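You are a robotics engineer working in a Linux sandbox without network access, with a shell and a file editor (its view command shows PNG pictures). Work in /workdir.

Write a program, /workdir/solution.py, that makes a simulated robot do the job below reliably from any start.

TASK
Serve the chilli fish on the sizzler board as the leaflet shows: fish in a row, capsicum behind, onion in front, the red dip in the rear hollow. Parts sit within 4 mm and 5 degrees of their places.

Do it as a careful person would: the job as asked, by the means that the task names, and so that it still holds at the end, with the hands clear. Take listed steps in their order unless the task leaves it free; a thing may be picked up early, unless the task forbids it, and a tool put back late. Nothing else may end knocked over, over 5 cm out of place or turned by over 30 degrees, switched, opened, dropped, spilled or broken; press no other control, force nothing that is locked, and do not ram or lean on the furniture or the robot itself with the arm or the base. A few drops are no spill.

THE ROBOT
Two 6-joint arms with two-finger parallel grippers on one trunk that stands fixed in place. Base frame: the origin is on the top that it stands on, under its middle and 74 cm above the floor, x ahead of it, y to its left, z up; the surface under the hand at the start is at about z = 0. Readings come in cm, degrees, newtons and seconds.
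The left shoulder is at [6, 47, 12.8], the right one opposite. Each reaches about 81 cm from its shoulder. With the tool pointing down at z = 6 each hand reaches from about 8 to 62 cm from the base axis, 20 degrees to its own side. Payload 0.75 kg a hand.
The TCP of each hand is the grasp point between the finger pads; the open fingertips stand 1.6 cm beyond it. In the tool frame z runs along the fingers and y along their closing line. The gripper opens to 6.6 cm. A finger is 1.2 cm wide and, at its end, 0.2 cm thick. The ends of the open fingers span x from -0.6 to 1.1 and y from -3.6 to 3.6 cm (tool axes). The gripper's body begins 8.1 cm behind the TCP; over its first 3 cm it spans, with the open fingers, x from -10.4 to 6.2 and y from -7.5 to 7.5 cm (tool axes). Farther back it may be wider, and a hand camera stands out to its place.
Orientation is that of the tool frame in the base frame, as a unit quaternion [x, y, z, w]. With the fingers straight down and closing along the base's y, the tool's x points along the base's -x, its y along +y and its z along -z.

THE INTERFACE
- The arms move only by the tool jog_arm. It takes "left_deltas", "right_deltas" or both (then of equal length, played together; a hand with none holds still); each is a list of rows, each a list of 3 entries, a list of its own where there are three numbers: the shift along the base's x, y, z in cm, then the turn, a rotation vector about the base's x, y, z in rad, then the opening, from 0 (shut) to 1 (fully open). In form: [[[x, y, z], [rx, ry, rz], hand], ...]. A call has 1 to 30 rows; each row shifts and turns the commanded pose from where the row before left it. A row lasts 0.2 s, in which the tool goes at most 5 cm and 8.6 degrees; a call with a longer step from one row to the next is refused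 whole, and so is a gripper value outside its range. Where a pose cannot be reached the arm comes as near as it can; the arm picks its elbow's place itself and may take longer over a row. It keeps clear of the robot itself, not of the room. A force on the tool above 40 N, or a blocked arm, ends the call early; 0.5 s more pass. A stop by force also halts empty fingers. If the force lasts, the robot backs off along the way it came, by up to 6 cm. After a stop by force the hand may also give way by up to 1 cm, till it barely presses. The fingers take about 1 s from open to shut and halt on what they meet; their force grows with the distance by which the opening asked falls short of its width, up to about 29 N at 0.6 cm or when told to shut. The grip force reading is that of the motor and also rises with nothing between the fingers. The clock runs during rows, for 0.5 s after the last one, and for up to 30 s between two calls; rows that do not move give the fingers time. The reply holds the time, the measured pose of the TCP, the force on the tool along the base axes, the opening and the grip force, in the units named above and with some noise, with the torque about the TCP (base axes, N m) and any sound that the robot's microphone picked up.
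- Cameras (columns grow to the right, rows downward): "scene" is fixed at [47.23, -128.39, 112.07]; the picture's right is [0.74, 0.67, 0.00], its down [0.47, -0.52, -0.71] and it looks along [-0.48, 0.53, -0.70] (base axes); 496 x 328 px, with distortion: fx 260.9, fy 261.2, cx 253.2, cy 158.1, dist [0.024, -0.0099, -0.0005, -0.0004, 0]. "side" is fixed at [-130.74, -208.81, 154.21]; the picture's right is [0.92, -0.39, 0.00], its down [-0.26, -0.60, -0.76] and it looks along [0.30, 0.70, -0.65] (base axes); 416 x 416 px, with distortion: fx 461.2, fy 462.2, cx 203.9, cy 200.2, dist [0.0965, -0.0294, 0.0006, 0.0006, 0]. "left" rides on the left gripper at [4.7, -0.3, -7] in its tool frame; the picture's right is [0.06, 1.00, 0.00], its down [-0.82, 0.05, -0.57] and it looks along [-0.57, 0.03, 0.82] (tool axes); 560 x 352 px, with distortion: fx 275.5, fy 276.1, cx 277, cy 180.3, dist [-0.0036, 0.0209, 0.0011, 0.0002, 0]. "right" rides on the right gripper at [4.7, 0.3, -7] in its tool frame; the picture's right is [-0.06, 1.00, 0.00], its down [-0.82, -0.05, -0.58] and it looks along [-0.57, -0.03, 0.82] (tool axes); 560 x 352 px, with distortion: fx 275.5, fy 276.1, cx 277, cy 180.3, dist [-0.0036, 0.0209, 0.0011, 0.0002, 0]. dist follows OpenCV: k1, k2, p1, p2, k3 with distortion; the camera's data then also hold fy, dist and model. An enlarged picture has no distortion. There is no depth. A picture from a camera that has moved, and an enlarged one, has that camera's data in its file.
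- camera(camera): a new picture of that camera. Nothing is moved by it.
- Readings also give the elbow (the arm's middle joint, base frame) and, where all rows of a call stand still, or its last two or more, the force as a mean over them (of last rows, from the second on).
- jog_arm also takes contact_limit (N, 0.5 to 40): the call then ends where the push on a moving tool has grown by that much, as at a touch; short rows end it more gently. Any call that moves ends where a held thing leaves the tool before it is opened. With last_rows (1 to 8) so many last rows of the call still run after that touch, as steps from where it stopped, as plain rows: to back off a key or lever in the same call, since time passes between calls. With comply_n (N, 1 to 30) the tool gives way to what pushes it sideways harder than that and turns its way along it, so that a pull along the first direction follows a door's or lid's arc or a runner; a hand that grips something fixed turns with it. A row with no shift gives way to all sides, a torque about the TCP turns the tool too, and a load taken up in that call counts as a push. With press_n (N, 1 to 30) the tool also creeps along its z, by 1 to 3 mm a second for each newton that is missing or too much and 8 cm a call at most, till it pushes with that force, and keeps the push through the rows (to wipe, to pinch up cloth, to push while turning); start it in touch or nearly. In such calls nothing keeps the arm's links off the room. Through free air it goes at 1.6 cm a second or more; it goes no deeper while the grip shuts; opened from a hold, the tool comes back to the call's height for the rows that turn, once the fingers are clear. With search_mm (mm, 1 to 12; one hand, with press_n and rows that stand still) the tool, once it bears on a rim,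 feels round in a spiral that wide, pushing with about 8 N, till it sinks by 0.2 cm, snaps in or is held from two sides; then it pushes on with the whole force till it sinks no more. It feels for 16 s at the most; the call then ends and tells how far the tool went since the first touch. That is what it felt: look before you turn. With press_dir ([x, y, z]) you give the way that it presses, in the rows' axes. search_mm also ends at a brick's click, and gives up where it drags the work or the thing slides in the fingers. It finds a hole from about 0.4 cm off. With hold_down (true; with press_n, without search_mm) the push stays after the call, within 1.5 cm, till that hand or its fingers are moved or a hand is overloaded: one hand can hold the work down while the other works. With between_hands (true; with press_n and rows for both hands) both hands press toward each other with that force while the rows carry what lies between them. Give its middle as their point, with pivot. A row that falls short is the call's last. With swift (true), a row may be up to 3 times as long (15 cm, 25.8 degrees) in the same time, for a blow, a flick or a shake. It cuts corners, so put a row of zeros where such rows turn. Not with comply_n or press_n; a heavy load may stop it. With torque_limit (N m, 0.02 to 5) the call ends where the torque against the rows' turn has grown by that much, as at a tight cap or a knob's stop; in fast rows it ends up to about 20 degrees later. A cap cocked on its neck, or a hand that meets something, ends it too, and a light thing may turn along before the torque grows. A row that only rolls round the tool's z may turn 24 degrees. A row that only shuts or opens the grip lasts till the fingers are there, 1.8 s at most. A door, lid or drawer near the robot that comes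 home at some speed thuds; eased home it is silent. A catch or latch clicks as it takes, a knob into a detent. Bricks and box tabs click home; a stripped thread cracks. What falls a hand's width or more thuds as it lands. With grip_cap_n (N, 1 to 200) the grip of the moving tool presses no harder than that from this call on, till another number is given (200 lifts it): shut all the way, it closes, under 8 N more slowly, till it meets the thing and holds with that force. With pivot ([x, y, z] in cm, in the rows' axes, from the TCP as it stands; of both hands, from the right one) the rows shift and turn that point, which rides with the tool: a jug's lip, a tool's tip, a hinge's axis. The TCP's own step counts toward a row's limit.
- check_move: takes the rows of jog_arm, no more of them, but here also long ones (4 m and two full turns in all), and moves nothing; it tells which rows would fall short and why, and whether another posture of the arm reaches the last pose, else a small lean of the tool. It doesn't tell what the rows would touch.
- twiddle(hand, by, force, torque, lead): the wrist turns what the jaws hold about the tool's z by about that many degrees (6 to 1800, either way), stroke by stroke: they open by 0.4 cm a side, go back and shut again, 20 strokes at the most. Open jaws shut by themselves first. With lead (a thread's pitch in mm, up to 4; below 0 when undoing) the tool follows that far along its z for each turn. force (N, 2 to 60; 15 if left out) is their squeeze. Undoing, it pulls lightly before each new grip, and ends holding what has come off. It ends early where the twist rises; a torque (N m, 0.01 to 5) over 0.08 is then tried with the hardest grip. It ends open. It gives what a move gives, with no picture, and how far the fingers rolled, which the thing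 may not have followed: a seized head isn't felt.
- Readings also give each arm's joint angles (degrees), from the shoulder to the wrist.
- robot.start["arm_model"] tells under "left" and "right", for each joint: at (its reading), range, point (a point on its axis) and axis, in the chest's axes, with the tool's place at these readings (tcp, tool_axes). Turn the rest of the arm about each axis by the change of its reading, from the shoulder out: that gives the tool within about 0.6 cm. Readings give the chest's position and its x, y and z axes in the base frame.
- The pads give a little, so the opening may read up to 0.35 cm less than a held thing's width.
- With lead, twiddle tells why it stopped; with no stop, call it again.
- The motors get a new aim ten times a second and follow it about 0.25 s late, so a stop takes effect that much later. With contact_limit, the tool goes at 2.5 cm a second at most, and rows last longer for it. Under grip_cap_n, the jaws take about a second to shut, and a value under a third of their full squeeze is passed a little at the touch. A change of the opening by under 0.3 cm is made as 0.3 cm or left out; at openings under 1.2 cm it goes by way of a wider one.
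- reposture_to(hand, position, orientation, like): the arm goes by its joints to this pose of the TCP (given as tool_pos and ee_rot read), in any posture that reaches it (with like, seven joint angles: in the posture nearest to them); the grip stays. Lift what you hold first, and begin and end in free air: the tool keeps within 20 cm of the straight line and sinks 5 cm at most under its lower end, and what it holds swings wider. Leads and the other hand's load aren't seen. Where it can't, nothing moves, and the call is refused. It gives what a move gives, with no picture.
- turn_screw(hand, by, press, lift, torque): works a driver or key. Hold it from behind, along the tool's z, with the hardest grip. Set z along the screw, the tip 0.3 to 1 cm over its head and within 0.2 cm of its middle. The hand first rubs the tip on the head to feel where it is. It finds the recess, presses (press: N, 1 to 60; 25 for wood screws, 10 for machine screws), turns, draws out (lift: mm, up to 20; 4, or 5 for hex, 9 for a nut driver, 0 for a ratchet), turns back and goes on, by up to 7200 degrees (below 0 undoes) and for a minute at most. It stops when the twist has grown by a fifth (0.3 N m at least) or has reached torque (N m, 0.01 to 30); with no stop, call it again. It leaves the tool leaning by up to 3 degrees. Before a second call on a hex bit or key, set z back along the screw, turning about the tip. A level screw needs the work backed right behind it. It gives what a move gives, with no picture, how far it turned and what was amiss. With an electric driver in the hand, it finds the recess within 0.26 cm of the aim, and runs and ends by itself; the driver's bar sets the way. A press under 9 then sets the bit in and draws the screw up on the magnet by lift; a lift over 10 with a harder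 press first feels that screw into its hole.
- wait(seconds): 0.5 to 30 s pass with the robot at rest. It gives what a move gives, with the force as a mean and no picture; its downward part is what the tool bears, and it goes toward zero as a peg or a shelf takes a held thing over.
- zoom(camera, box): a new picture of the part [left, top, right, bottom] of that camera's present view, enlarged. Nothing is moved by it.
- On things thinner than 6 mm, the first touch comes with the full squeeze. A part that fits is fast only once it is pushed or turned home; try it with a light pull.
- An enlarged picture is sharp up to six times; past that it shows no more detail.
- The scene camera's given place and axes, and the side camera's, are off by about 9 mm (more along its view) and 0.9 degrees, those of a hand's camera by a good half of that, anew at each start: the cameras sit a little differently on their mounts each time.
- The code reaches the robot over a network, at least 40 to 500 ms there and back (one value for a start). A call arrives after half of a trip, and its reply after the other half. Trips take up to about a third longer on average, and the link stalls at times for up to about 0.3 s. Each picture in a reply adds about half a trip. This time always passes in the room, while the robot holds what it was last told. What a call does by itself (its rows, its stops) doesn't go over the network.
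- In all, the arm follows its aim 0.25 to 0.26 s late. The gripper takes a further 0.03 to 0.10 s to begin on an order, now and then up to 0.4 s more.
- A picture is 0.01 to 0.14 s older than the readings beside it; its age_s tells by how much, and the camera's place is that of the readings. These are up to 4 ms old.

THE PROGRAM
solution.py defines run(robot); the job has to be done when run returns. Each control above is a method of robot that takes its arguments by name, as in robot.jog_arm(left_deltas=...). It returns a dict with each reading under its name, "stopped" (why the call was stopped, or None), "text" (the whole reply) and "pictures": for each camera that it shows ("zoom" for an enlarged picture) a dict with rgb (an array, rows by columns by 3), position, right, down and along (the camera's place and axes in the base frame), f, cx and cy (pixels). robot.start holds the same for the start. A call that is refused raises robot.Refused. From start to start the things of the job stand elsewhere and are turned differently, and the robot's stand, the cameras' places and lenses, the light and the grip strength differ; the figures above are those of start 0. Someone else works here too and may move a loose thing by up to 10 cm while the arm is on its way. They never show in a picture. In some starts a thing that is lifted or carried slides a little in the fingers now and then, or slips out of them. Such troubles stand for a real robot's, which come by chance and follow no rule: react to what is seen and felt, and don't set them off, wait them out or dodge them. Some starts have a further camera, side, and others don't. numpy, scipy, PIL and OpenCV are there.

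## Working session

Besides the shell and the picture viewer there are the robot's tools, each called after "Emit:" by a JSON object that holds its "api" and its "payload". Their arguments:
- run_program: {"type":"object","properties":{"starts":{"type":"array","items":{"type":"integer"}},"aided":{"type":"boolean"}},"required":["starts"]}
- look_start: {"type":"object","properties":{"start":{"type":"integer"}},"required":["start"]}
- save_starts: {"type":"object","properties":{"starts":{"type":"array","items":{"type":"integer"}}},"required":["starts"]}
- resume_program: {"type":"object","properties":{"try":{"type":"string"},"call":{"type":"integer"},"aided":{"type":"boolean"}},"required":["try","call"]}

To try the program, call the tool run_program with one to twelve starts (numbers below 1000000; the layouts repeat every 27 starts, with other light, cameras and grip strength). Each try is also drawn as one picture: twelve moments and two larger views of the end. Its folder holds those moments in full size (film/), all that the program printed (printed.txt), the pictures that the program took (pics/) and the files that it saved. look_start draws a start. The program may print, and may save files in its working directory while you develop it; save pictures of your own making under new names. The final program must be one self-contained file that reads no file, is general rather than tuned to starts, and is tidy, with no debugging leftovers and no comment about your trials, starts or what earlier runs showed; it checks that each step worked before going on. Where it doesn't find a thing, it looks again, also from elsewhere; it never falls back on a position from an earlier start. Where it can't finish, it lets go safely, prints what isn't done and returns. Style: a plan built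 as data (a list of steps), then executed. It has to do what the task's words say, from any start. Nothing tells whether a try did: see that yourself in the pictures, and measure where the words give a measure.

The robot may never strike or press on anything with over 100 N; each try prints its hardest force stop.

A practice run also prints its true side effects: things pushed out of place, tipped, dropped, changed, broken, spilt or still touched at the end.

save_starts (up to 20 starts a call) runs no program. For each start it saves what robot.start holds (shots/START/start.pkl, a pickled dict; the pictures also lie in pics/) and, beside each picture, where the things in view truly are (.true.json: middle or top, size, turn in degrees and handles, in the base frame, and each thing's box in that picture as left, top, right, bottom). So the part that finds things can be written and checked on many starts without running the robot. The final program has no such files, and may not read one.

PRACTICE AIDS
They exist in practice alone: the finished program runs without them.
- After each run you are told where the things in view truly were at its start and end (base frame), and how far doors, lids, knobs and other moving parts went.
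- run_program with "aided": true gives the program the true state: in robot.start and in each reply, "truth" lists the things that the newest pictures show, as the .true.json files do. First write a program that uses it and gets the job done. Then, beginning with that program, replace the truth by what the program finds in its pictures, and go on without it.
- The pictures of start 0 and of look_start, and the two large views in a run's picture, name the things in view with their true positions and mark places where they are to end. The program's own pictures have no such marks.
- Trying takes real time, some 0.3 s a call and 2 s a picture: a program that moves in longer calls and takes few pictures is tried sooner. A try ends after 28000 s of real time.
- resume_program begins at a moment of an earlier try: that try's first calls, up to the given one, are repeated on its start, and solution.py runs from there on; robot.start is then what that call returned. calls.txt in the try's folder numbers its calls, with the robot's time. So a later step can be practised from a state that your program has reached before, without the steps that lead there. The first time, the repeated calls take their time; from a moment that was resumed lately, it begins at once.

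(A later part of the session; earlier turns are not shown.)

```bash
cd /workdir && cat src/30_view.py src/40_shapes.py src/50_calib.py
```

```text
# ------------------------------------------------------------------ pictures

# One shut finger in the tool frame: up its outer edge, the tip's corners, up its inner edge.
FINGER = np.array([[1.595, 1.715, -2.027], [0.916, 0.1, 1.473], [0.916, 0, 1.473],
                   [-0.073, 0, 1.473], [-2.318, 0.626, -4.527]])
KNUCKLE = np.array([[2.3, 0.15, -3.85], [2.3, 9.0, -3.85], [0.5, 9.0, -5.5], [0.5, 0.15, -5.5]])


def finger_points(points, gap, side):
    return (points + [0, gap / 2, 0]) * [1, side, 1]


def ramp(values, low, high):
    return np.clip((values - low) / (high - low), 0, 1)


def sample(image, pixels, outside=None):
    options = {"mode": "nearest"} if outside is None else {"cval": outside}
    return ndimage.map_coordinates(image, [pixels[..., 1], pixels[..., 0]], np.float32, order=1, **options)


class View:
    """A hand camera's picture without distortion, with the camera's place and colour maps."""

    def __init__(self, picture, arm):
        self.arm, self.gap = arm, arm.gap
        self.focal, self.centre = picture["f"], np.array([picture["cx"], picture["cy"]])
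        lens = np.array([[self.focal, 0, self.centre[0]], [0, picture.get("fy", self.focal), self.centre[1]], [0, 0, 1]])
        ideal = lens.copy()
        ideal[1, 1] = self.focal
        self.size = picture["rgb"].shape[1::-1]
        maps = cv2.initUndistortRectifyMap(lens, np.array(picture.get("dist", [0] * 5), float), None, ideal,
                                           self.size, cv2.CV_32FC1)
        rgb = cv2.remap(np.ascontiguousarray(picture["rgb"]), *maps, cv2.INTER_LINEAR, borderMode=cv2.BORDER_REPLICATE)
        self.pixels = rgb
        self.reading = arm.solve(camera_pose(picture) @ inverse(arm.given_mount), arm.reading)[0]
        self.maps = {}
        self.update()

    def update(self):
        """Takes up the arm's present calibration and drift."""
        self.tool = self.arm.drift @ self.arm.forward(self.reading + self.arm.bias)[0]
        self.frame = self.tool @ self.arm.mount
        mask = np.zeros(self.size[::-1], np.uint8)
        for side in (1, -1):
            edge = self.project(place(self.tool, finger_points(FINGER, self.gap, side)))
            outline = [edge[1] + 9 * (edge[0] - edge[1]), *edge[1:4], edge[3] + 9 * (edge[4] - edge[3])]
            cv2.fillPoly(mask, [np.int32(outline)], 1)
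            cv2.fillPoly(mask, [np.int32(self.project(place(self.tool, finger_points(KNUCKLE, self.gap, side))))], 1)
        self.hidden = cv2.dilate(mask, np.ones((7, 7), np.uint8))

    @property
    def eye(self):
        return self.frame[:3, 3]

    def local(self, points):
        return (points - self.eye) @ self.frame[:3, :3]

    def project(self, points):
        local = self.local(points)
        return local[..., :2] / np.maximum(local[..., 2:], 0.5) * self.focal + self.centre

    def ground(self, pixels, z):
        """Where the rays through pixels meet the level z."""
        flat_rays = (np.asarray(pixels, float) - self.centre) / self.focal
        rays = flat_rays @ self.frame[:3, :2].T + self.frame[:3, 2]
        return self.eye + rays * ((z - self.eye[2]) / np.minimum(rays[..., 2:], -0.02))

    def sees(self, points):
        return sample(self.hidden, self.project(points), 1) < 0.5

    def slope(self, points, normals):
        """How fast the pixels of points move along their normals as the points move."""
        local = self.local(points)
        depth = np.maximum(local[:, 2:], 0.5)
        rates = np.c_[normals, -(normals * local[:, :2]).sum(1, keepdims=True) / depth] * self.focal / depth
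        return rates @ self.frame[:3, :3].T

    def normals(self, points, tangents):
        """Unit vectors in the picture across an edge: outward, for an outline that runs anticlockwise."""
        along = unit(self.project(points + 0.01 * tangents) - self.project(points))
        return np.c_[-along[:, 1], along[:, 0]]

    def colour(self, name):
        if name not in self.maps:
            self.maps = {name: np.float32(COLOURS[name](Tones(self)))}
        return self.maps[name]


class Tones:
    """The ratios of a view's colours, which do not change with brightness."""

    def __init__(self, view):
        self.rgb, self.hidden = cv2.GaussianBlur(np.float32(view.pixels), (0, 0), 0.8), view.hidden
        red, green, blue = cv2.split(np.log(self.rgb + 8))
        self.warm = red - blue                                  # follows the colour of the light
        self.pink = red - green + 0.6 * (blue - green)          # hardly depends on it
        self.yellow = green - blue
        self.light = green


def wood_map(tones):
    """Warmer than the table top, which is what the palest part of a picture shows."""
    lit = (tones.hidden < 0.5) & (tones.light > np.log(50)) & (tones.light < np.log(245)) & (np.abs(tones.pink) < 0.2)
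    pale = np.clip(np.percentile(tones.warm[lit], 12), 0.1, 0.5) if lit.sum() > 500 else 0.3
    return 1.5 * ramp(tones.warm, pale, pale + 0.8) * ramp(tones.pink, -0.3, -0.15)


def disc(size):
    return cv2.getStructuringElement(cv2.MORPH_ELLIPSE, (size, size))


def closed(field, size=9):
    """Fills the streaks that highlights cut into a colour."""
    return cv2.morphologyEx(field, cv2.MORPH_CLOSE, disc(size))


def hue_map(tones, weights, low):
    """A weighted sum of red, green and blue, as a share of the most that is near."""
    field = tones.rgb @ np.float32(weights)
    most = cv2.blur(cv2.dilate(field, np.ones((31, 31), np.uint8)), (31, 31))
    return closed(ramp(field / np.maximum(most, 15), low, 0.85))


def deep_map(field):
    """Much lower than what lies round it."""
    return ramp(closed(field, 61) - field, 0.4, 0.8)


def steel_map(tones):
    """Darker than the table top, and less warm than wood."""
    return -1.2 * ramp(tones.warm, 0.45, 1.05) - np.log(tones.rgb[..., 0] + 8)


def grey_map(tones):
    """Less red than wood, whether it shines or not; a thin, bright rim counts most."""
    rim = cv2.morphologyEx(np.log(tones.rgb[..., 2] + 8), cv2.MORPH_TOPHAT, disc(7))
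    grey = -3 * np.clip(tones.pink, -0.05, 0.3) - 1.2 * ramp(tones.warm, 0.3, 1.05)
    return grey + 0.8 * rim - 0.25 * np.log(tones.rgb[..., 0] + 8)


def tray_map(tones):
    """Less warm than what lies round it."""
    warm = np.clip(tones.warm, -0.1, 0.6)
    return ramp(cv2.GaussianBlur(warm, (0, 0), 12) - cv2.GaussianBlur(warm, (0, 0), 1.5), -0.025, 0.025)


def onion_map(tones):
    """More purple than the picture at large, as both the skin and the pale flesh are."""
    lit = ramp(tones.rgb[..., 0], 45, 65) * (tones.hidden < 0.5)
    purple = cv2.GaussianBlur(0.6 * tones.pink - 0.44 * tones.yellow, (0, 0), 1.0)
    ground = np.clip(np.percentile(purple[lit > 0.5], 75), -0.08, 0.05) if (lit > 0.5).sum() > 500 else 0.0
    flesh = ramp(purple - ground, 0.02, 0.12) * lit * ramp(-tones.yellow, -0.3, -0.2)
    return closed(np.maximum(flesh, ramp(tones.pink, 0.35, 0.5) * ramp(-tones.yellow, -0.05, 0.05)), 5)


def band(values, low, high, soft=0.05):
    return ramp(values, low - soft, low + soft) * ramp(-values, -high - soft, -high + soft)


COLOURS = {
    # Maps that fall off sharply at a thing's edge.
    "wood": wood_map,
    "pale": lambda tones: ramp(-cv2.GaussianBlur(tones.warm, (0, 0), 1), -0.65, 0) * 5,
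    "dark": lambda tones: ramp(-tones.rgb.max(2), -140, 0) * 1.5,
    "red": lambda tones: hue_map(tones, (1, -1.6, 0.6), -0.1),
    "purple": lambda tones: hue_map(tones, (0.6, -1.4, 0.8), 0.1),
    "green": lambda tones: hue_map(tones, (-1, 1, 0), 0.1),
    "bright red": lambda tones: ramp(tones.pink, 0.5, 0.95),
    "flesh": lambda tones: closed(tones.yellow, 7) * 2,
    "pith": lambda tones: np.log(tones.rgb[..., 2] + 8) * 1.5,
    "leaf": lambda tones: ramp(tones.rgb[..., 1], 0, 200) * 1.5 * ramp(-tones.pink, -0.15, 0.0),
    "steel": steel_map,
    "grey": grey_map,
    "light": lambda tones: tones.light,
    # Maps that tell the kinds of things apart.
    "is wood": lambda tones: ramp(wood_map(tones), 0, 0.85),
    "is tray": tray_map,
    "is leaf": lambda tones: band(tones.pink, -0.7, -0.08, 0.03),
    "is fish": lambda tones: closed(ramp(tones.pink, 0.25, 0.35) * ramp(tones.yellow, 0.0, 0.1), 5),
    "is capsicum": lambda tones: closed(ramp(-tones.pink, 0.23, 0.42), 5),
    "is onion": onion_map,
    "is chilli": lambda tones: ramp(tones.pink, 0.7, 0.85) * ramp(tones.yellow, 0.0, 0.1),
    "is soy": lambda tones: deep_map(tones.light) * band(tones.pink, 0.1, 0.45),
    "is lime": lambda tones: closed(band(tones.pink, -1.0, -0.12, 0.03), 5),
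    "is handle": lambda tones: deep_map(-steel_map(tones)) * band(tones.pink, -0.15, 0.15),
    "is cloth": lambda tones: ramp(tones.yellow, 0.6, 0.8) * band(tones.pink, -0.7, 0.2),
}


def find_edges(view, field, points, normals, reach, blocked=None):
    """Seeks where a map falls off along the normals. Gives which points are in view, which were found, and where."""
    pixels = view.project(points)
    steps = np.arange(-reach - 1, reach + 1.01, 0.5)
    lines = pixels[:, None] + steps[:, None] * normals[:, None]
    covered = sample(view.hidden if blocked is None else blocked, lines, 1) > 0.05
    fall = -np.gradient(sample(field, lines), axis=1) * 2
    fall[ndimage.maximum_filter1d(covered, 3, axis=1)] = 0
    best = (fall * (1 - 0.5 * np.abs(steps) / (reach + 1))).argmax(1)
    rows = np.arange(len(best))
    peak = fall[rows, best]
    weights = np.clip(fall - 0.5 * peak[:, None], 0, None) * (np.abs(steps - steps[best, None]) < 3)
    shift = (weights * steps).sum(1) / (weights.sum(1) + 1e-9)
    near_cover = ndimage.maximum_filter1d(covered, 7, axis=1)
    visible = ~near_cover[:, len(steps) // 2]
    found = (peak > 0.06) & ~near_cover[rows, best] & (best > 0) & (best < len(steps) - 1)
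    return visible, found, pixels + shift[:, None] * normals


def robust_step(jacobian, errors, scale, prior_errors, prior_sigma):
    """One Gauss-Newton step that discounts pixel errors beyond scale and keeps near a prior."""
    weights = 1 / (1 + (errors / scale) ** 2) / max(scale, 1.5) ** 2
    stiffness = 1 / np.asarray(prior_sigma, float) ** 2
    normal = jacobian.T @ (jacobian * weights[:, None]) + np.diag(stiffness)
    return -np.linalg.solve(normal, jacobian.T @ (weights * errors) + stiffness * prior_errors)


# ------------------------------------------------------------------ shapes

def table(text, columns):
    return np.array(text.split(), float).reshape(-1, columns) / 100


def circle(radius, count=48):
    angles = np.linspace(0, 2 * np.pi, count + 1)
    return radius * np.c_[np.cos(angles), np.sin(angles)]


def resample(polygon, spacing):
    """Evenly spaced points round a polygon, and their tangents."""
    loop = np.vstack([polygon, polygon[:1]])
    way = np.r_[0, np.cumsum(np.linalg.norm(np.diff(loop, axis=0), axis=1))]
    marks = np.arange(spacing / 2, way[-1], spacing)
    before, points, after = (np.transpose([np.interp((marks + shift) % way[-1], way, axis) for axis in loop.T])
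                             for shift in (-0.1, 0, 0.1))
    return points, unit(after - before)


def rounded_box(length, width, radius):
    arcs = [circle(radius, 32)[8 * k:8 * k + 9] + [x * (length / 2 - radius), y * (width / 2 - radius)]
            for k, (x, y) in enumerate(((1, 1), (-1, 1), (-1, -1), (1, -1)))]
    return np.vstack(arcs)


def block(x, y, z):
    return np.stack(np.meshgrid(x, y, z), -1).reshape(-1, 3).astype(float)


def toward_eye(points, eye, z):
    """Where the lines from points to the eye pass the level z."""
    return points + (eye - points) * ((z - points[:, 2:]) / (eye[2] - points[:, 2:]))


class Shape:
    """The look of a thing, in a frame whose origin lies under the thing's middle.

    outline() tells what a view should show of its edge: points of the shape, and their outward normals in
    the picture. Its fringe is by how many pixels its colour reaches beyond that edge.
    """
    colour, fringe = None, 0.0

    def colour_at(self, frame):
        return self.colour


class Patch(Shape):
    """A level patch of one colour."""

    def __init__(self, polygon, z, colour, spacing=0.5, fringe=0.0):
        points, tangents = resample(polygon, spacing)
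        self.points, self.tangents = at_height(points, z), at_height(tangents, 0)
        self.colour, self.fringe = colour, fringe

    def shown(self, eye):
        return self.points, self.tangents

    def outline(self, view, frame):
        points, tangents = self.shown(place(inverse(frame), view.eye))
        return points, view.normals(place(frame, points), tangents @ frame[:3, :3].T)


class Slab(Patch):
    """An upright slab: of a side that faces the camera, the lower edge bounds it."""

    def shown(self, eye):
        facing = ((eye - self.points) * np.cross(self.tangents, UP)).sum(1) > 0
        return self.points * np.where(facing[:, None], [1, 1, 0], 1), self.tangents


class Leaf(Patch):
    """The cabbage leaf, as far as the dish's wall lets it show."""

    def shown(self, eye):
        clear = (np.abs(toward_eye(self.points, eye, 2.0)[:, :2]) < [11.0, 6.6]).all(1)
        return self.points[clear], self.tangents[clear]


class Dip(Patch):
    """The surface of a dip, as far as it shows through the mouth of its glass."""
    radius, level, top = 2.43, 2.5, 3.4

    def __init__(self, mouth, colour, fringe):
        super().__init__(circle(self.radius), self.level, colour, 0.3, fringe)
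        self.mouth, self.rim = mouth, Patch(circle(mouth), self.top, colour, 0.3)

    def shown(self, eye):
        far = np.hypot(*toward_eye(self.points, eye, self.top)[:, :2].T) < self.mouth
        near = np.hypot(*toward_eye(self.rim.points, eye, self.level)[:, :2].T) < self.radius
        return np.r_[self.points[far], self.rim.points[near]], np.r_[self.tangents[far], self.rim.tangents[near]]


class Skin(Shape):
    """A curved surface of one colour: a grid whose rows run anticlockwise and follow each other upward."""

    def __init__(self, grid, colour, fringe):
        self.points, self.colour, self.fringe = np.reshape(grid, (-1, 3)), colour, fringe
        index = np.arange(len(self.points)).reshape(np.shape(grid)[:2])
        self.faces = np.stack([index[:-1, :-1], index[:-1, 1:], index[1:, 1:], index[1:, :-1]], -1).reshape(-1, 4)

    def outline(self, view, frame):
        pixels, count = np.clip(view.project(place(frame, self.points)), -2000, 2000), len(self.points)
        first, second = (pixels[self.faces[:, k + 2]] - pixels[self.faces[:, k]] for k in (0, 1))
        faces = self.faces[first[:, 0] * second[:, 1] < first[:, 1] * second[:, 0]]
        mask = np.zeros(view.size[::-1], np.uint8)
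        for corners in np.int32(np.round(pixels * 16))[faces]:
            cv2.fillConvexPoly(mask, corners, 1, shift=4)
        start, end = faces.ravel(), np.roll(faces, -1, 1).ravel()
        along = pixels[end] - pixels[start]
        normals = unit(along @ [[0, 1], [-1, 0]])
        keep = ~np.isin(start * count + end, end * count + start) & (np.linalg.norm(along, axis=1) > 0.5)
        keep &= sample(mask, (pixels[start] + pixels[end]) / 2 + 2 * normals, 0) == 0
        return (self.points[start[keep]] + self.points[end[keep]]) / 2, normals[keep]


# A fish piece's radii as shares of an ellipsoid's: 40 round each of 8 latitudes.
FISH_RADII = table("""
    113 120 123 132 138 130 122 120 117 111 104 102 100 101 104 109 115 117 115 114
    111 115 118 114 117 120 121 116 106 109 115 113 114 120 134 132 120 114 110 106
     97 107 112 114 128 125 116 112 104  98  95  95  92  95  98 100 101 101 100 100
     97  97  97 100 104 105 106 104  98  95  98 100 104 117 125 120 113 105 100  96
     87  92  99 101 105 105 100  98  92  90  90  91  91  93  93  93  97  98  97  94
     89  88  88  90  94  99  98  99  91  88  90  93  97 120 123 106 103  99  93  90
     86  86  92  96  98  97  94  95  92  93  93  96  93  92  94  95  98 100  99 102
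     96  90  91  89  98 106 104 103  96  90  92  93  95  99 104 101  95  93  91  87
     87  89  94 100 102 100 100 102 102 102  99  98  91  97 100 101 104 116 113 104
    102  94  94  93 100 114 118 114 108  96  98 100 104 106 103 102  98  95  92  87
     95 102 108 111 109 110 115 120 113 108 107 104  96 100 102 104 110 114 121 119
    103 100  99  99 101 107 110 110 110 104  99 102 109 113 111 105 102 100  98  96
    111 113 115 120 122 126 125 121 115 108 102  99  97 101 105 108 113 118 123 121
    111 109 107 106 104 102 103 103 105 106 102  99 102 107 109 107 109 109 109 110
    105 106 107 108 109 110 110 109 107 104 102 100  98  99 101 103 105 107 110 109
    106 104 103 102 101 100 100 101 102 102 101 100 101 102 103 102 103 104 104 105
""", 40)

LEAF_EDGE = table("""
     927 -309   918 -192   940 -117   974   83   984  205   959  244   891  303   884  323   882  373   869  394
     847  407   737  427   716  447   690  490   646  510   465  507   315  534   160  544  -176  540  -292  525
    -431  494  -638  497  -667  487  -731  441  -860  427  -885  417  -899  398  -894  306  -942  243  -956  198
    -890 -172  -898 -209  -927 -272  -932 -307  -911 -341  -845 -383  -828 -447  -802 -470  -755 -478  -633 -471
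    -595 -478  -518 -509  -463 -517  -152 -497   177 -504   406 -532   488 -533   545 -520   627 -486   731 -479
     776 -469   798 -448   804 -390   812 -376   900 -338
""", 2)


def fish_skin():
    latitudes = np.radians([-90, -54, -42, -28, -12, 4, 19, 33, 48, 66, 90])
    radii = np.r_[np.outer([1.0, 1.22], np.ones(40)), FISH_RADII, np.full((1, 40), 0.95)]
    radii = np.pad(radii, ((0, 0), (0, 1)), "wrap")
    sphere = np.array([at_height(circle(np.cos(angle), 40), np.sin(angle)) for angle in latitudes])
    return Skin(sphere * radii[..., None] * [2.3, 1.55, 1.22] + [0.01, 0.04, 1.22], "red", -1.0)


CHUNK_CORNERS = np.array([[-1.23, -0.93], [1.21, -1.23], [-1.905, 0.99], [1.905, 1.23]])


def chunk_arch(length=1.0, top=1.705, fall=0.885):
    """The skin of a vegetable chunk arches over its four corners."""
    narrow, wide = (np.linspace(*ends, 13) for ends in (CHUNK_CORNERS[:2], CHUNK_CORNERS[2:]))
    arch = top - fall * np.linspace(-1, 1, 13) ** 2
    return np.array([at_height(row * [length, 1], arch) for row in np.linspace(narrow, wide, 8)])


def chunk_body(colour):
    """A whole chunk: a tube of skin and inner face, shut at both ends."""
    skin, inner = chunk_arch(), chunk_arch(0.87, 1.0, 0.83)
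    skin, inner = (np.r_[(skin + inner)[:1] / 2, face, (skin + inner)[-1:] / 2] for face in (skin, inner))
    return Skin(np.hstack([skin, inner[:, ::-1], skin[:, :1]]), colour, 0.0)


class Posed(Shape):
    """A shape at some pose in its frame."""

    def __init__(self, shape, lie):
        self.shape, self.lie, self.colour, self.fringe = shape, lie, shape.colour, shape.fringe

    def outline(self, view, frame):
        points, normals = self.shape.outline(view, frame @ self.lie)
        return place(self.lie, points), normals


class Spoon(Shape):
    """Its handle stands out on a pale ground. On the board its sides mirror the wood, and the bowl stands out."""
    colour, fringe = "steel", 0.5

    def __init__(self):
        square = resample(np.array([[-20, -4], [20, -4], [20, 4], [-20, 4]]), 2)[0] / [20, 4]
        square = np.vstack([square, square[:1]])
        profile = (0.08, 0), (0, 0.2), (0, 1.22), (0.15, 1.42), (0.665, 1.42)
        self.handle = Skin([at_height(square * [4.335 - inset, 0.665 - inset] + [5.035, 0], z) for inset, z in profile],
                           self.colour, self.fringe)
        self.top = Patch(rounded_box(8.65, 1.23, 0.2) + [4.96, 0], 1.25, self.colour, 0.4)
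        self.bowl = Patch(circle(1.0)[3:-3] * [2.8, 2.0] + [-6.63, 0], 1.2, self.colour, 0.4)

    def colour_at(self, frame):
        return "grey" if frame[2, 3] > 0.9 else "steel"

    def outline(self, view, frame):
        parts = (self.top, self.bowl) if self.colour_at(frame) == "grey" else (self.handle,)
        return [np.vstack(rows) for rows in zip(*(part.outline(view, frame) for part in parts))]


BOARD_SHAPE = Slab(rounded_box(36.6, 22.0, 1.3), 2.0, "wood")
BOWL_SHAPE = Patch(circle(1.0) * [2.7, 1.9] + [-6.7, 0], 1.0, "light")


# ------------------------------------------------------------------ calibration

def finger_edges(gap):
    points, tangents = [], []
    for side in (1, -1):
        corners = finger_points(FINGER, gap, side)
        for start, count, low, high in ((0, 20, 0, 0.96), (2, 6, 0.2, 0.8), (3, 24, 0.03, 1)):
            edge = corners[start + 1] - corners[start]
            points.append(corners[start] + np.linspace(low, high, count)[:, None] * edge)
            tangents.append(np.tile(edge * side, (count, 1)))
    return np.vstack(points), np.vstack(tangents)


def calibrate_mount(arm, views):
    """Finds how the camera sits on the hand from the fingers' edges. Tells what share of them fit."""
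    points, tangents = finger_edges(views[0].gap)
    dark = np.min([view.colour("dark") for view in views], axis=0)
    view, nothing = copy.copy(views[0]), np.zeros(dark.shape, np.uint8)
    view.frame = arm.given_mount
    normals, soft = view.normals(points, tangents), cv2.GaussianBlur(dark, (0, 0), 2)
    grid = np.arange(-1.2, 1.21, 0.15)
    shifts = np.stack(np.meshgrid(grid, grid, 1.4 * grid), -1).reshape(-1, 3)
    pixels = view.project(points - shifts[:, None])
    contrast = (sample(soft, pixels - 4 * normals) - sample(soft, pixels + 4 * normals)).sum(1)
    view.frame = moved(view.frame, shifts[contrast.argmax()])
    for reach in (8, 5, 3, 3):
        normals = view.normals(points, tangents)
        visible, found, pixels = find_edges(view, dark, points, normals, reach, nothing)
        for _ in range(3):
            errors = ((view.project(points) - pixels) * normals).sum(1)[found]
            slope = view.slope(points, normals)[found]
            jacobian = -np.c_[slope, np.cross(points[found] - view.eye, slope)]
            step = robust_step(jacobian / 0.5, errors / 0.5, reach / 2, offset(arm.given_mount, view.frame),
                               [0.45] * 3 + [0.007] * 3)
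            view.frame = shifted(view.frame, step)
    arm.mount = view.frame
    return (np.abs(errors) < 1).sum() / max(visible.sum(), 1)


def calibrate_joints(views, board):
    """Fits the arms' joint biases and the board's pose to the board's outline in all views."""
    arms = list({view.arm.side: view.arm for view in views}.values())
    sigma = np.r_[np.tile(np.radians([1.2, 0.7, 0.7, 3, 2, 4]), len(arms)), 5, 5, 0.3]
    for reach in (24, 24, 16, 10, 6, 4, 3):
        matches = [match_outline(BOARD_SHAPE, view, board, reach) for view in views]
        for _ in range(3):
            blocks, errors = [], []
            for view, match in zip(views, matches):
                points = place(board, match.points)
                slope = view.slope(points, match.normals)
                _, joints, axes = view.arm.forward(view.reading + view.arm.bias)
                block = np.zeros((len(points), len(sigma)))
                column = 6 * arms.index(view.arm)
                block[:, column:column + 6] = -(np.cross(axes, points[:, None] - joints) * slope[:, None]).sum(2)
                block[:, -3:] = np.c_[slope[:, :2], np.cross(points - board[:3, 3], slope)[:, 2]]
                blocks.append(block)
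                errors.append(((view.project(points) - match.pixels) * match.normals).sum(1))
            prior = np.r_[np.concatenate([arm.bias for arm in arms]), 0, 0, 0]
            step = robust_step(np.vstack(blocks), np.concatenate(errors), max(reach / 4, 1.0), prior, sigma)
            for arm, change in zip(arms, step[:-3].reshape(-1, 6)):
                arm.bias = arm.bias + change
            board = shifted(board, np.r_[step[-3:-1], 0, 0, 0, step[-1]])
            for view in views:
                view.update()
    shares = [(np.abs(error) < 2).sum() / max(match.expected, 1) for error, match in zip(errors, matches)]
    return board, shares
```

```bash
cd /workdir && cat dev/mk2.sh dev/ed.py dev/c8.py; cat /tmp/t2.py; ls dev; cat dev/log.py dev/dbg.py
```

```text
#!/bin/bash
cd /workdir; cat src/[1-8]*.py dev/log.py dev/dbg.py $1 > solution.py; python3 -m py_compile solution.py
def sub(f,a,b):
    f='/workdir/src/'+f if '/' not in f else f
    s=open(f).read();assert s.count(a)==1,(f,s.count(a),a);open(f,'w').write(s.replace(a,b))
def cut(f,a,z,b):
    """replace from a up to (not including) z"""
    f='/workdir/src/'+f if '/' not in f else f
    s=open(f).read();assert s.count(a)==1,(f,s.count(a),a);i=s.index(a);j=s.index(z,i+1) if z else len(s);open(f,'w').write(s[:i]+b+s[j:])
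from lib import *
import lib
from b2 import things
log=load('runs/013_start7');arms=list(mkarms(log).values())
def scene_of(n):
    S=Scene.__new__(Scene);S.things=[];T=things(n)
    for k in KINDS.values():
        for t in T:
            if k.name in t['name']: S.things.append(Thing(k,tpose(t,True)))
    D=S.one('dish');S.things.append(Thing(KINDS['tray'],D.frame@flat(0,-3.7,-.4,-90)))
    S.fixtures=[S.leaflet_levels()];return S
if __name__=='__main__':
  for n in map(int,sys.argv[1:]):
    S=scene_of(n);done=[];s='';t0=time.time()
    for st in PLAN:
        b=S.one(st.on);G=Station(b,b.frame@flat(*st.seat),0.)
        L=[t for t in S.all(st.what) if t not in done]
        if not L: s+=' |none';continue
        t=min(L,key=lambda t:first_leg(S,arms,t,G,[]).cost) if len(L)>1 else L[0]
        s+=' |'+st.what[:3]
        for k in range(4):
            g=first_leg(S,arms,t,G,[])
            if np.isinf(g.cost): s+=' FAIL';break
            if k==0: s+='%.0f'%g.cost
            s+=' %s%d%s'%(g.arm.side[0],round(tilt_of(g.grip.tool@pose(rotation=DOWN))),'' if g.end.bearer is b and apart(g.end.frame,G.frame)<.1 else '>'+g.end.bearer.kind.name[0])
            t.frame=g.end.frame
            if apart(t.frame,G.frame)<.1: break
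        t.frame=G.frame;done.append(t)
    print(n,'%.0fs'%(time.time()-t0),s,flush=True)
import sys;sys.path.insert(0,'/workdir/dev')
from c8 import *
L=load('runs/020_start39');A=mkarms(L);a=A['left'];a.read(L[798]['out']);S=scene_of(12)
t=S.one('chilli dip');print(t.frame[:3,3],a.pose[:3,3],yaw_of(a.pose@pose(rotation=DOWN)),np.degrees(a.reading))
relief=S.relief()
for g in t.kind.grips:
  if abs(g.tool[2,0])<.45: continue
  for yaw in range(0,360,15):
    aim=t.frame@flat(yaw=yaw)@g.tool
    if np.isinf(max(a.strain(aim),a.strain(moved(aim,5*UP)))): continue
    goal=aim@pose((0,0,-6));r=''
    for a.grip in (0,1):
        tools=a.way(goal,2.5);points=hand_cloud(6.6,6.6);lifts=[]
        for tool in tools:
            spots=place(a.drawn_in(moved(tool,3*UP)),points)-3*UP;lifts.append(max((relief.top(spots,1.2)+1.5-spots[:,2]).max(),0))
        lifts=ndimage.maximum_filter1d(lifts,3);q=a.reading;res='ok'
        for tool,l in zip(tools,lifts):
            T=a.drawn_in(moved(tool,l*UP));q,ok=a.solve(T,q)
            if not ok: res='BAD q%s span %.1f'%(np.degrees(q).round(),a.wrist(T)[0]);break
        r+=' | %s lift %.1f'%(res,max(lifts))
    if 'BAD' in r: print('%.2f'%g.tool[2,0],yaw,'strain %.2f %.2f'%(a.strain(aim),a.strain(goal)),r)
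a1.py
a2.py
a3.py
a4.py
a5.py
a6.py
a7.py
a8.py
ac.py
ac2.py
ac3.py
ac4.py
an.py
arm1.py
b1.py
b2.py
b3.py
b4.py
b5.py
b6.py
b7.py
b8.py
bad66.npy
base0.py
c1.py
c2.py
c3.py
c4.py
c5.py
c6.py
c7.py
c8.py
cams7.pkl
d1.py
d10.py
d11.py
d12.py
d13.py
d14.py
d15.py
d16.py
d17.py
d18.py
d19.py
d2.py
d3.py
d4.py
d5.py
d6.py
d7.py
d8.py
d9.py
dbg.py
e1.py
e2.py
e3.py
e4.py
e5.py
e6.py
ed.py
exp.py
fish.npy
fitshape.py
follows.pkl
fr1.py
fr2.py
g1.py
gs.py
kin0.py
leaf.npy
lg.py
lib.py
log.py
mk.sh
mk2.sh
mont.py
mounts.pkl
nn.sh
rect.py
replay.py
rf.py
show.py
sl.py
sl2.py
sm.py
sm2.sh
sp1.py
sp2.py
sp3.py
sp4.py
sp5.py
st.py
stitch.py
sv.py
tr.py
track.pkl
x1.py
x2.py
x3.py
x4.py
x5.py
x6.py
x7.py
x8.py
x9.py
y1.py
y2.py
y3.py
y4.py
y5.py
y6.py
y7.py
import pickle, time
class Logged:
    def __init__(s,robot):
        s._r=robot;s.start=robot.start;s.Refused=robot.Refused;s.log=[];s.tag=None
        s._add('start',{},robot.start)
    def _add(s,n,kw,o):
        c={k:v for k,v in o.items() if k!='pictures'}
        c['pictures']={k:{a:b for a,b in p.items() if a!='rgb'} for k,p in o.get('pictures',{}).items()}
        s.log.append(dict(call=n,kw=kw,out=c,tag=s.tag))
    def __getattr__(s,n):
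        f=getattr(s._r,n)
        def g(**kw):
            o=f(**kw);s._add(n,kw,o);return o
        return g
    def dump(s):
        pickle.dump(s.log,open('log.pkl','wb'))
np.set_printoptions(precision=2,suppress=True,linewidth=200)
def note(*a):
    with open('notes.txt','a') as f: print(*[('%.2f'%x if isinstance(x,float) else x) for x in a],file=f)
def truly(view,thing,frame=None):
    """truth of the thing relative to the true board, against the belief relative to the believed board"""
    r=view.arm.robot;T=r.log[-1]['out'].get('truth')
    if not T: return ''
    for t in T:
        if 'board' in t['name']: r.board=t
    frame=thing.frame if frame is None else frame;kind=thing.kind
    C=[t for t in T if kind.name in t['name']]
    if not C or not r.board: return ''
    B=W[0].scene.one('board').frame;M=B@inverse(flat(*r.board['centre'][:2],0,r.board['yaw']))
    c=place(frame,[0,0,kind.cloud[:,2].max()/2]);t=min(C,key=lambda t:np.linalg.norm(place(M,t['centre'])-c))
    return 'TRUE-est %s yaw %.1f tilt %s pic %d'%(place(M,t['centre'])-c,wrap(t['yaw']+yaw_of(M)-yaw_of(frame)),t['tilt'],len(r.log)-1)
W=[]
_init=Waiter.__init__
def _i(s,*a): W.append(s);_init(s,*a)
Waiter.__init__=_i
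_run=run
def run(robot):
    robot=Logged(robot);robot.board=None
    for t in robot.start.get('truth',[]):
        if 'board' in t['name']: robot.board=t
    try: _run(robot)
    except Exception:
        import traceback;note('CRASH',traceback.format_exc());print('CRASH',traceback.format_exc()[-200:])
    finally: robot.dump()
FITS=[]
_fit=fit
def fit(shape,views,guess,sigma,reach=.5,others=(),pivot=(0,0,0)):
    r=_fit(shape,views,guess,sigma,reach,others,pivot)
    if len(views)==1:
        v=views[0];FITS.append(dict(i=len(v.arm.robot.log)-1,kind=([k for k in KINDS if shape.colour in (KINDS[k].shape.colour,"grey" if k=="spoon" else 0) and (KINDS[k].shape is shape or isinstance(shape,Trace))]+['fish'])[0],trace=(shape.points,shape.normals) if isinstance(shape,Trace) else None,guess=guess,sigma=sigma,reach=reach,others=[np.float32(cv2.convexHull(np.float32(v.project(o)))) for o in others if v.local(o)[:,2].mean()>2],pivot=pivot,found=tuple(r),frame=v.frame,tool=v.tool,mount=v.arm.mount))
    return r
_dump=Logged.dump
def _d(s): _dump(s);pickle.dump(FITS,open('fits.pkl','wb'))
Logged.dump=_d
_go=Arm.go
def _g(s,goal,*a,**k):
    try: _go(s,goal,*a,**k)
    except Trouble:
        note('GO FAILED',len(s.robot.log),offset(s.pose,goal)*[1,1,1,57,57,57],goal[:3,3],s.force,s.strain(goal),np.degrees(s.reading));raise
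Arm.go=_g
def _true(name,near=None):
    for e in reversed(W[0].arms[0].robot.log):
        C=[t for t in e['out'].get('truth') or [] if name in t['name'] and not(name=='spoon' and 0)]
        if near is not None: C=[t for t in C if np.hypot(*(np.array(t['centre'][:2])-near))<2]
        if C: return min(C,key=lambda t:0 if near is None else np.hypot(*(np.array(t['centre'][:2])-near)))
        if near is not None and e['call']=='camera' and W[0].arms[0].robot.log[-1] is e and not FINAL: return None
FINAL=[]
def verdict(step):
    b=_true(step.on)
    if not b: return ''
    G=flat(*b['centre'][:2],b['foot_top_z'][0],b['yaw'])@flat(*step.seat);t=_true(step.what,G[:2,3])
    if not t: return 'far'
    d=place(inverse(flat(*G[:3,3],b['yaw'])),[*t['centre'][:2],t['foot_top_z'][0]])
    return '(%.1f %.1f %.1f|%d|%d)'%(*d,wrap(t['yaw']-yaw_of(G))*(KINDS[step.what].turns==1),t['tilt'])
_run2=run
def run(robot):
    _run2(robot);FINAL.append(1)
    s=' '.join(st.what[:2]+verdict(st) for st in PLAN);note('FINAL',s,'t=%d'%max(a.reply['t'] for a in W[0].arms),'spent',sum(W[0].spent.values()),'cpu %d'%time.process_time())
```

```bash
cd /workdir && diff old/src_020/20_arm.py src/20_arm.py; cat dev/lib.py; cat dev/y1.py dev/y2.py; ls runs
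```

```text
5a6
> FULL_TURN = 75.3
78a80,83
>     def overturn(self, tools):
>         """By how many degrees poses would turn the shoulder too far inward."""
>         return -self.sign * self.bearing(tools, self.hand) - np.degrees(self.bias[0]) - FULL_TURN
> 
84d88
<         inward = -self.sign * self.bearing(tools, self.hand)
86c90
<                             (near - body) / 3, (inward - 75) / 8], axis=0)
---
>                             (near - body) / 3, self.overturn(tools) / 8], axis=0)
90c94
<         """A pose moved toward the shoulder or away from it till the arm reaches it."""
---
>         """A pose moved toward the shoulder, away from it or round it till the arm reaches it."""
93c97,98
<         return moved(tool, outward * unit(body * [1, 1, 0]))
---
>         back = self.sign * np.radians(max(self.overturn(tool), 0))
>         return moved(tool, outward * unit(body * [1, 1, 0]) + back * np.cross(UP, wrist))
100,101c105,109
<         """Poses along the straight way to a pose, turning the way round that the wrist can."""
<         ends = self.pose, goal
---
>         """Poses along the straight way to a pose, turning the way round that the wrist can.
> 
>         A shut hand's lean turns along with it, which keeps what it holds level; an open hand's does not.
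>         """
>         ends, along = (self.pose, goal), float(self.grip == 0)
104d111
<         leans = [rotvec_of(inverse(tool_pose(UP, yaw)) @ tool) for tool, yaw in zip(ends, yaws)]
105a113,114
>         leans = [rotvec_of(inverse(tool_pose(UP, yaw - roll * (1 - along))) @ tool @ flat(yaw=roll * (1 - along)))
>                  for tool, yaw, roll in zip(ends, yaws, rolls)]
112c121,122
<             tools.append(tool_pose(spot, roll + self.bearing(pose(spot))) @ pose(rotation=turn(lean)))
---
>             level = tool_pose(spot, self.bearing(pose(spot)) + roll * along)
>             tools.append(level @ pose(rotation=turn(lean)) @ flat(yaw=roll * (along - 1)))
import glob,pickle,json,sys,time
for f in sorted(glob.glob('/workdir/src/[1-8]*.py')): exec(compile(open(f).read(),f,'exec'))
np.set_printoptions(precision=2,suppress=True,linewidth=170)
from an import load
class Fake:
    def __init__(s,start): s.start=start
def rgb(p): return dict(p,rgb=cv2.imread(p['file'])[...,::-1].copy())
def mkview(e,arms,h=None):
    h=h or e['kw']['camera'];a=arms[h];a.read(e.get('state',e['out']));P=e['out']['pictures'];v=View(rgb(P.get('zoom') or P[h]),a);v.file=(P.get('zoom') or P[h])['file'];v.tag=e['tag'];return v
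def mkarms(log):
    r=Fake(log[0]['out']);return {h:Arm(r,h) for h in('left','right')}
def img(v,gamma=.8): return (255*(np.clip(v.pixels[...,::-1],0,255)/255)**gamma).astype(np.uint8).copy()
def grid(ims,cols,out='pics/m.png',sc=1):
    h=max(i.shape[0] for i in ims);w=max(i.shape[1] for i in ims);M=np.zeros(((len(ims)+cols-1)//cols*h,cols*w,3),np.uint8)
    for k,i in enumerate(ims): M[k//cols*h:k//cols*h+i.shape[0],k%cols*w:k%cols*w+i.shape[1]]=i if i.ndim==3 else i[...,None]
    cv2.imwrite(out,cv2.resize(M,None,fx=sc,fy=sc,interpolation=cv2.INTER_AREA))
def dots(im,uv,c=(0,255,0),k=1):
    for p in uv:
        if abs(p).max()<5000: cv2.circle(im,(int(round((p[0]+.5)*k-.5)),int(round((p[1]+.5)*k-.5))),1 if k>1 else 0,c,-1)
def recal(run):
    """arms calibrated offline + all views (cached calibration)"""
    import os
    log=load(run);arms=mkarms(log)
    E=[e for e in log[1:] if e['call'] in('camera','zoom') and e['kw']['camera'] in arms]
    V=[mkview(e,arms) for e in E]
    f=run+'/cal.pkl'
    if not os.path.exists(f):
        C=[v for v in V if v.tag in('survey','calib',None)]
        for a in arms.values(): calibrate_mount(a,[v for v in C if v.arm is a][:6])
        for v in C: v.update()
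        b,sc=Overhead(C,'wood',2).find(36.6,22,range(-120,-59,3),1)[0]
        b,sh=calibrate_joints(C,b)
        pickle.dump(({h:(a.mount,a.bias) for h,a in arms.items()},b),open(f,'wb'))
    c,b=pickle.load(open(f,'rb'))
    for h,a in arms.items(): a.mount,a.bias=c[h]
    for v,e in zip(V,E): v.update();v.e=e
    return log,arms,V,b
def topview(v,frame,hx,hy,z,s=30,gamma=.7):
    x,y=np.meshgrid(np.arange(-hx,hx,1/s),-np.arange(-hy,hy,1/s))
    P=place(frame,np.stack([x,y,0*x+z],-1));uv=v.project(P).astype(np.float32)
    return cv2.remap(img(v,gamma),uv[...,0],uv[...,1],cv2.INTER_CUBIC)
def tpose(t,foot=False): return flat(*t['centre'][:2],t['foot_top_z'][0] if foot else t['centre'][2],t['yaw'])
def plot(x,Y,w=1300,h=230,lim=None):
    Y=np.array(Y,float).reshape(len(x),-1);im=np.full((h,w,3),255,np.uint8);lo,hi=lim or (Y.min()-1e-3,Y.max()+1e-3);x=np.array(x,float)
    X=40+(x-x.min())/(np.ptp(x)+1e-9)*(w-50);f=lambda y:h-15-(y-lo)/(hi-lo)*(h-25)
    st=10**np.floor(np.log10((hi-lo)/2.5));st*=1 if (hi-lo)/st<12 else 2
    for t in np.arange(np.ceil(lo/st),hi/st)*st: cv2.line(im,(40,int(f(t))),(w,int(f(t))),(220,220,220));cv2.putText(im,'%g'%round(t,3),(0,int(f(t))+4),0,.35,(0,0,0))
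    for t in np.linspace(x.min(),x.max(),12): cv2.putText(im,'%.4g'%t,(int(30+(t-x.min())/(np.ptp(x)+1e-9)*(w-50)),h-2),0,.35,(0,0,0))
    for y,c in zip(Y.T,[(0,0,255),(0,150,0),(255,0,0),(0,150,200),(200,0,200),(0,0,0)]):
        for a,b in zip(X,f(y)): cv2.circle(im,(int(a),int(np.clip(b,-5,h+5))),2,c,-1)
    return im
from show import *
import lib,re
lib.note=lambda *a:None;lib.truly=lambda *a:''
import sv
run=glob.glob('runs/018*')[0];log,arms,G=sv.surveys(run);S=Scene([mkview(log[i],arms) for i in G[0]]);F=pickle.load(open(run+'/fits.pkl','rb'))
tb=[t for t in log[0]['out']['truth'] if 'board' in t['name']][0]
for l in open(run+'/notes.txt'):
    if not l.startswith('SEE'): continue
    i=int(l.split()[-1]);m=re.search(r'\] (-?[\d.]+) (\d+) \[',l);c=np.array(eval(re.search(r'\[.*?\]',l).group()));k=KINDS[l.split()[1]]
    if i not in(117,158,168,178,188,290,402,412,422,432,453): continue
    f=[f for f in F if f['i']==i][0];v=view_at(log,arms,f)
    t=Thing(k,flat(*c[:2],1.4));S.things.append(t);t0=time.time()
    try:
        S.examine(t,[v]);s='upright' if t.upright else 'tilt %d z %.1f'%(tilt_of(t.kind.lie),t.kind.middle[2])
        s+=' %.0fs'%(time.time()-t0)
        if not t.upright:
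            g=first_leg(S,list(arms.values()),t,None,[]);s+=' leg %.1f %s w%.1f -> %s tilt %d'%(g.cost,g.arm.side,g.grip.width,g.end.frame[:3,3],tilt_of(g.end.frame@t.kind.lie))
    except Trouble as e: s=e
    print(i,k.name,m.group(2),s,'%.0fs'%(time.time()-t0));S.things.remove(t)
from show import *
import lib
lib.note=lambda *a:print(*a) if str(a[1]) in ('capsicum','onion') else None;lib.truly=lambda *a:''
import sv
lib.note=lambda *a:print(*a) if str(a[1]) in ('capsicum','onion') else None
for run,after,c in(('runs/019_start2',602,(34.6,-22.4)),('runs/019_start10',775,(33.4,-13.5))):
    log,arms,G=sv.surveys(run);g=[g for g in G if g[0]>after][0];V=[mkview(log[i],arms) for i in g]
    S=Scene(V,None,True);print(sv.compare(S,sv.truths(log,g)))
F=pickle.load(open(run+'/fits.pkl','rb'));f=[f for f in F if f['i']==770][0];v0=view_at(log,arms,f);a=v0.arm;a.drift=v0.tool@inverse(a.forward(v0.reading+a.bias)[0])
V=[mkview(log[i],arms) for i in(770,772,774)];t=min(S.all('capsicum'),key=lambda t:apart(t.frame,flat(*c)));S.examine(t,V);print(t.upright,tilt_of(t.kind.lie),t.frame,t.kind.lie)
g=first_leg(S,list(arms.values()),t,None,[]);print(' leg %.1f %s w%.1f -> %s tilt %d'%(g.cost,g.arm.side,g.grip.width,g.end.frame[:3,3],tilt_of(g.end.frame@t.kind.lie)),g.grip.pinch)
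002_start1
004_start0
005_start0
006_start25
007_start25
008_start1
008_start18
008_start7
008_start8
009_start25
010_start25
011_start25
012_start25
013_start16
013_start18
013_start21
013_start24
013_start26
013_start7
013_start8
013_start9
014_start25
015_start1
015_start16
015_start18
015_start25
015_start26
015_start7
015_start8
015_start9
016_start1
016_start16
016_start25
016_start7
016_start8
016_start9
017_start1
017_start16
017_start25
017_start7
017_start8
017_start9
018_start0
019_start10
019_start2
019_start21
019_start26
019_start4
019_start9
020_start33
020_start34
020_start35
020_start36
020_start38
020_start39
020_start43
020_start44
020_start45
020_start51
```

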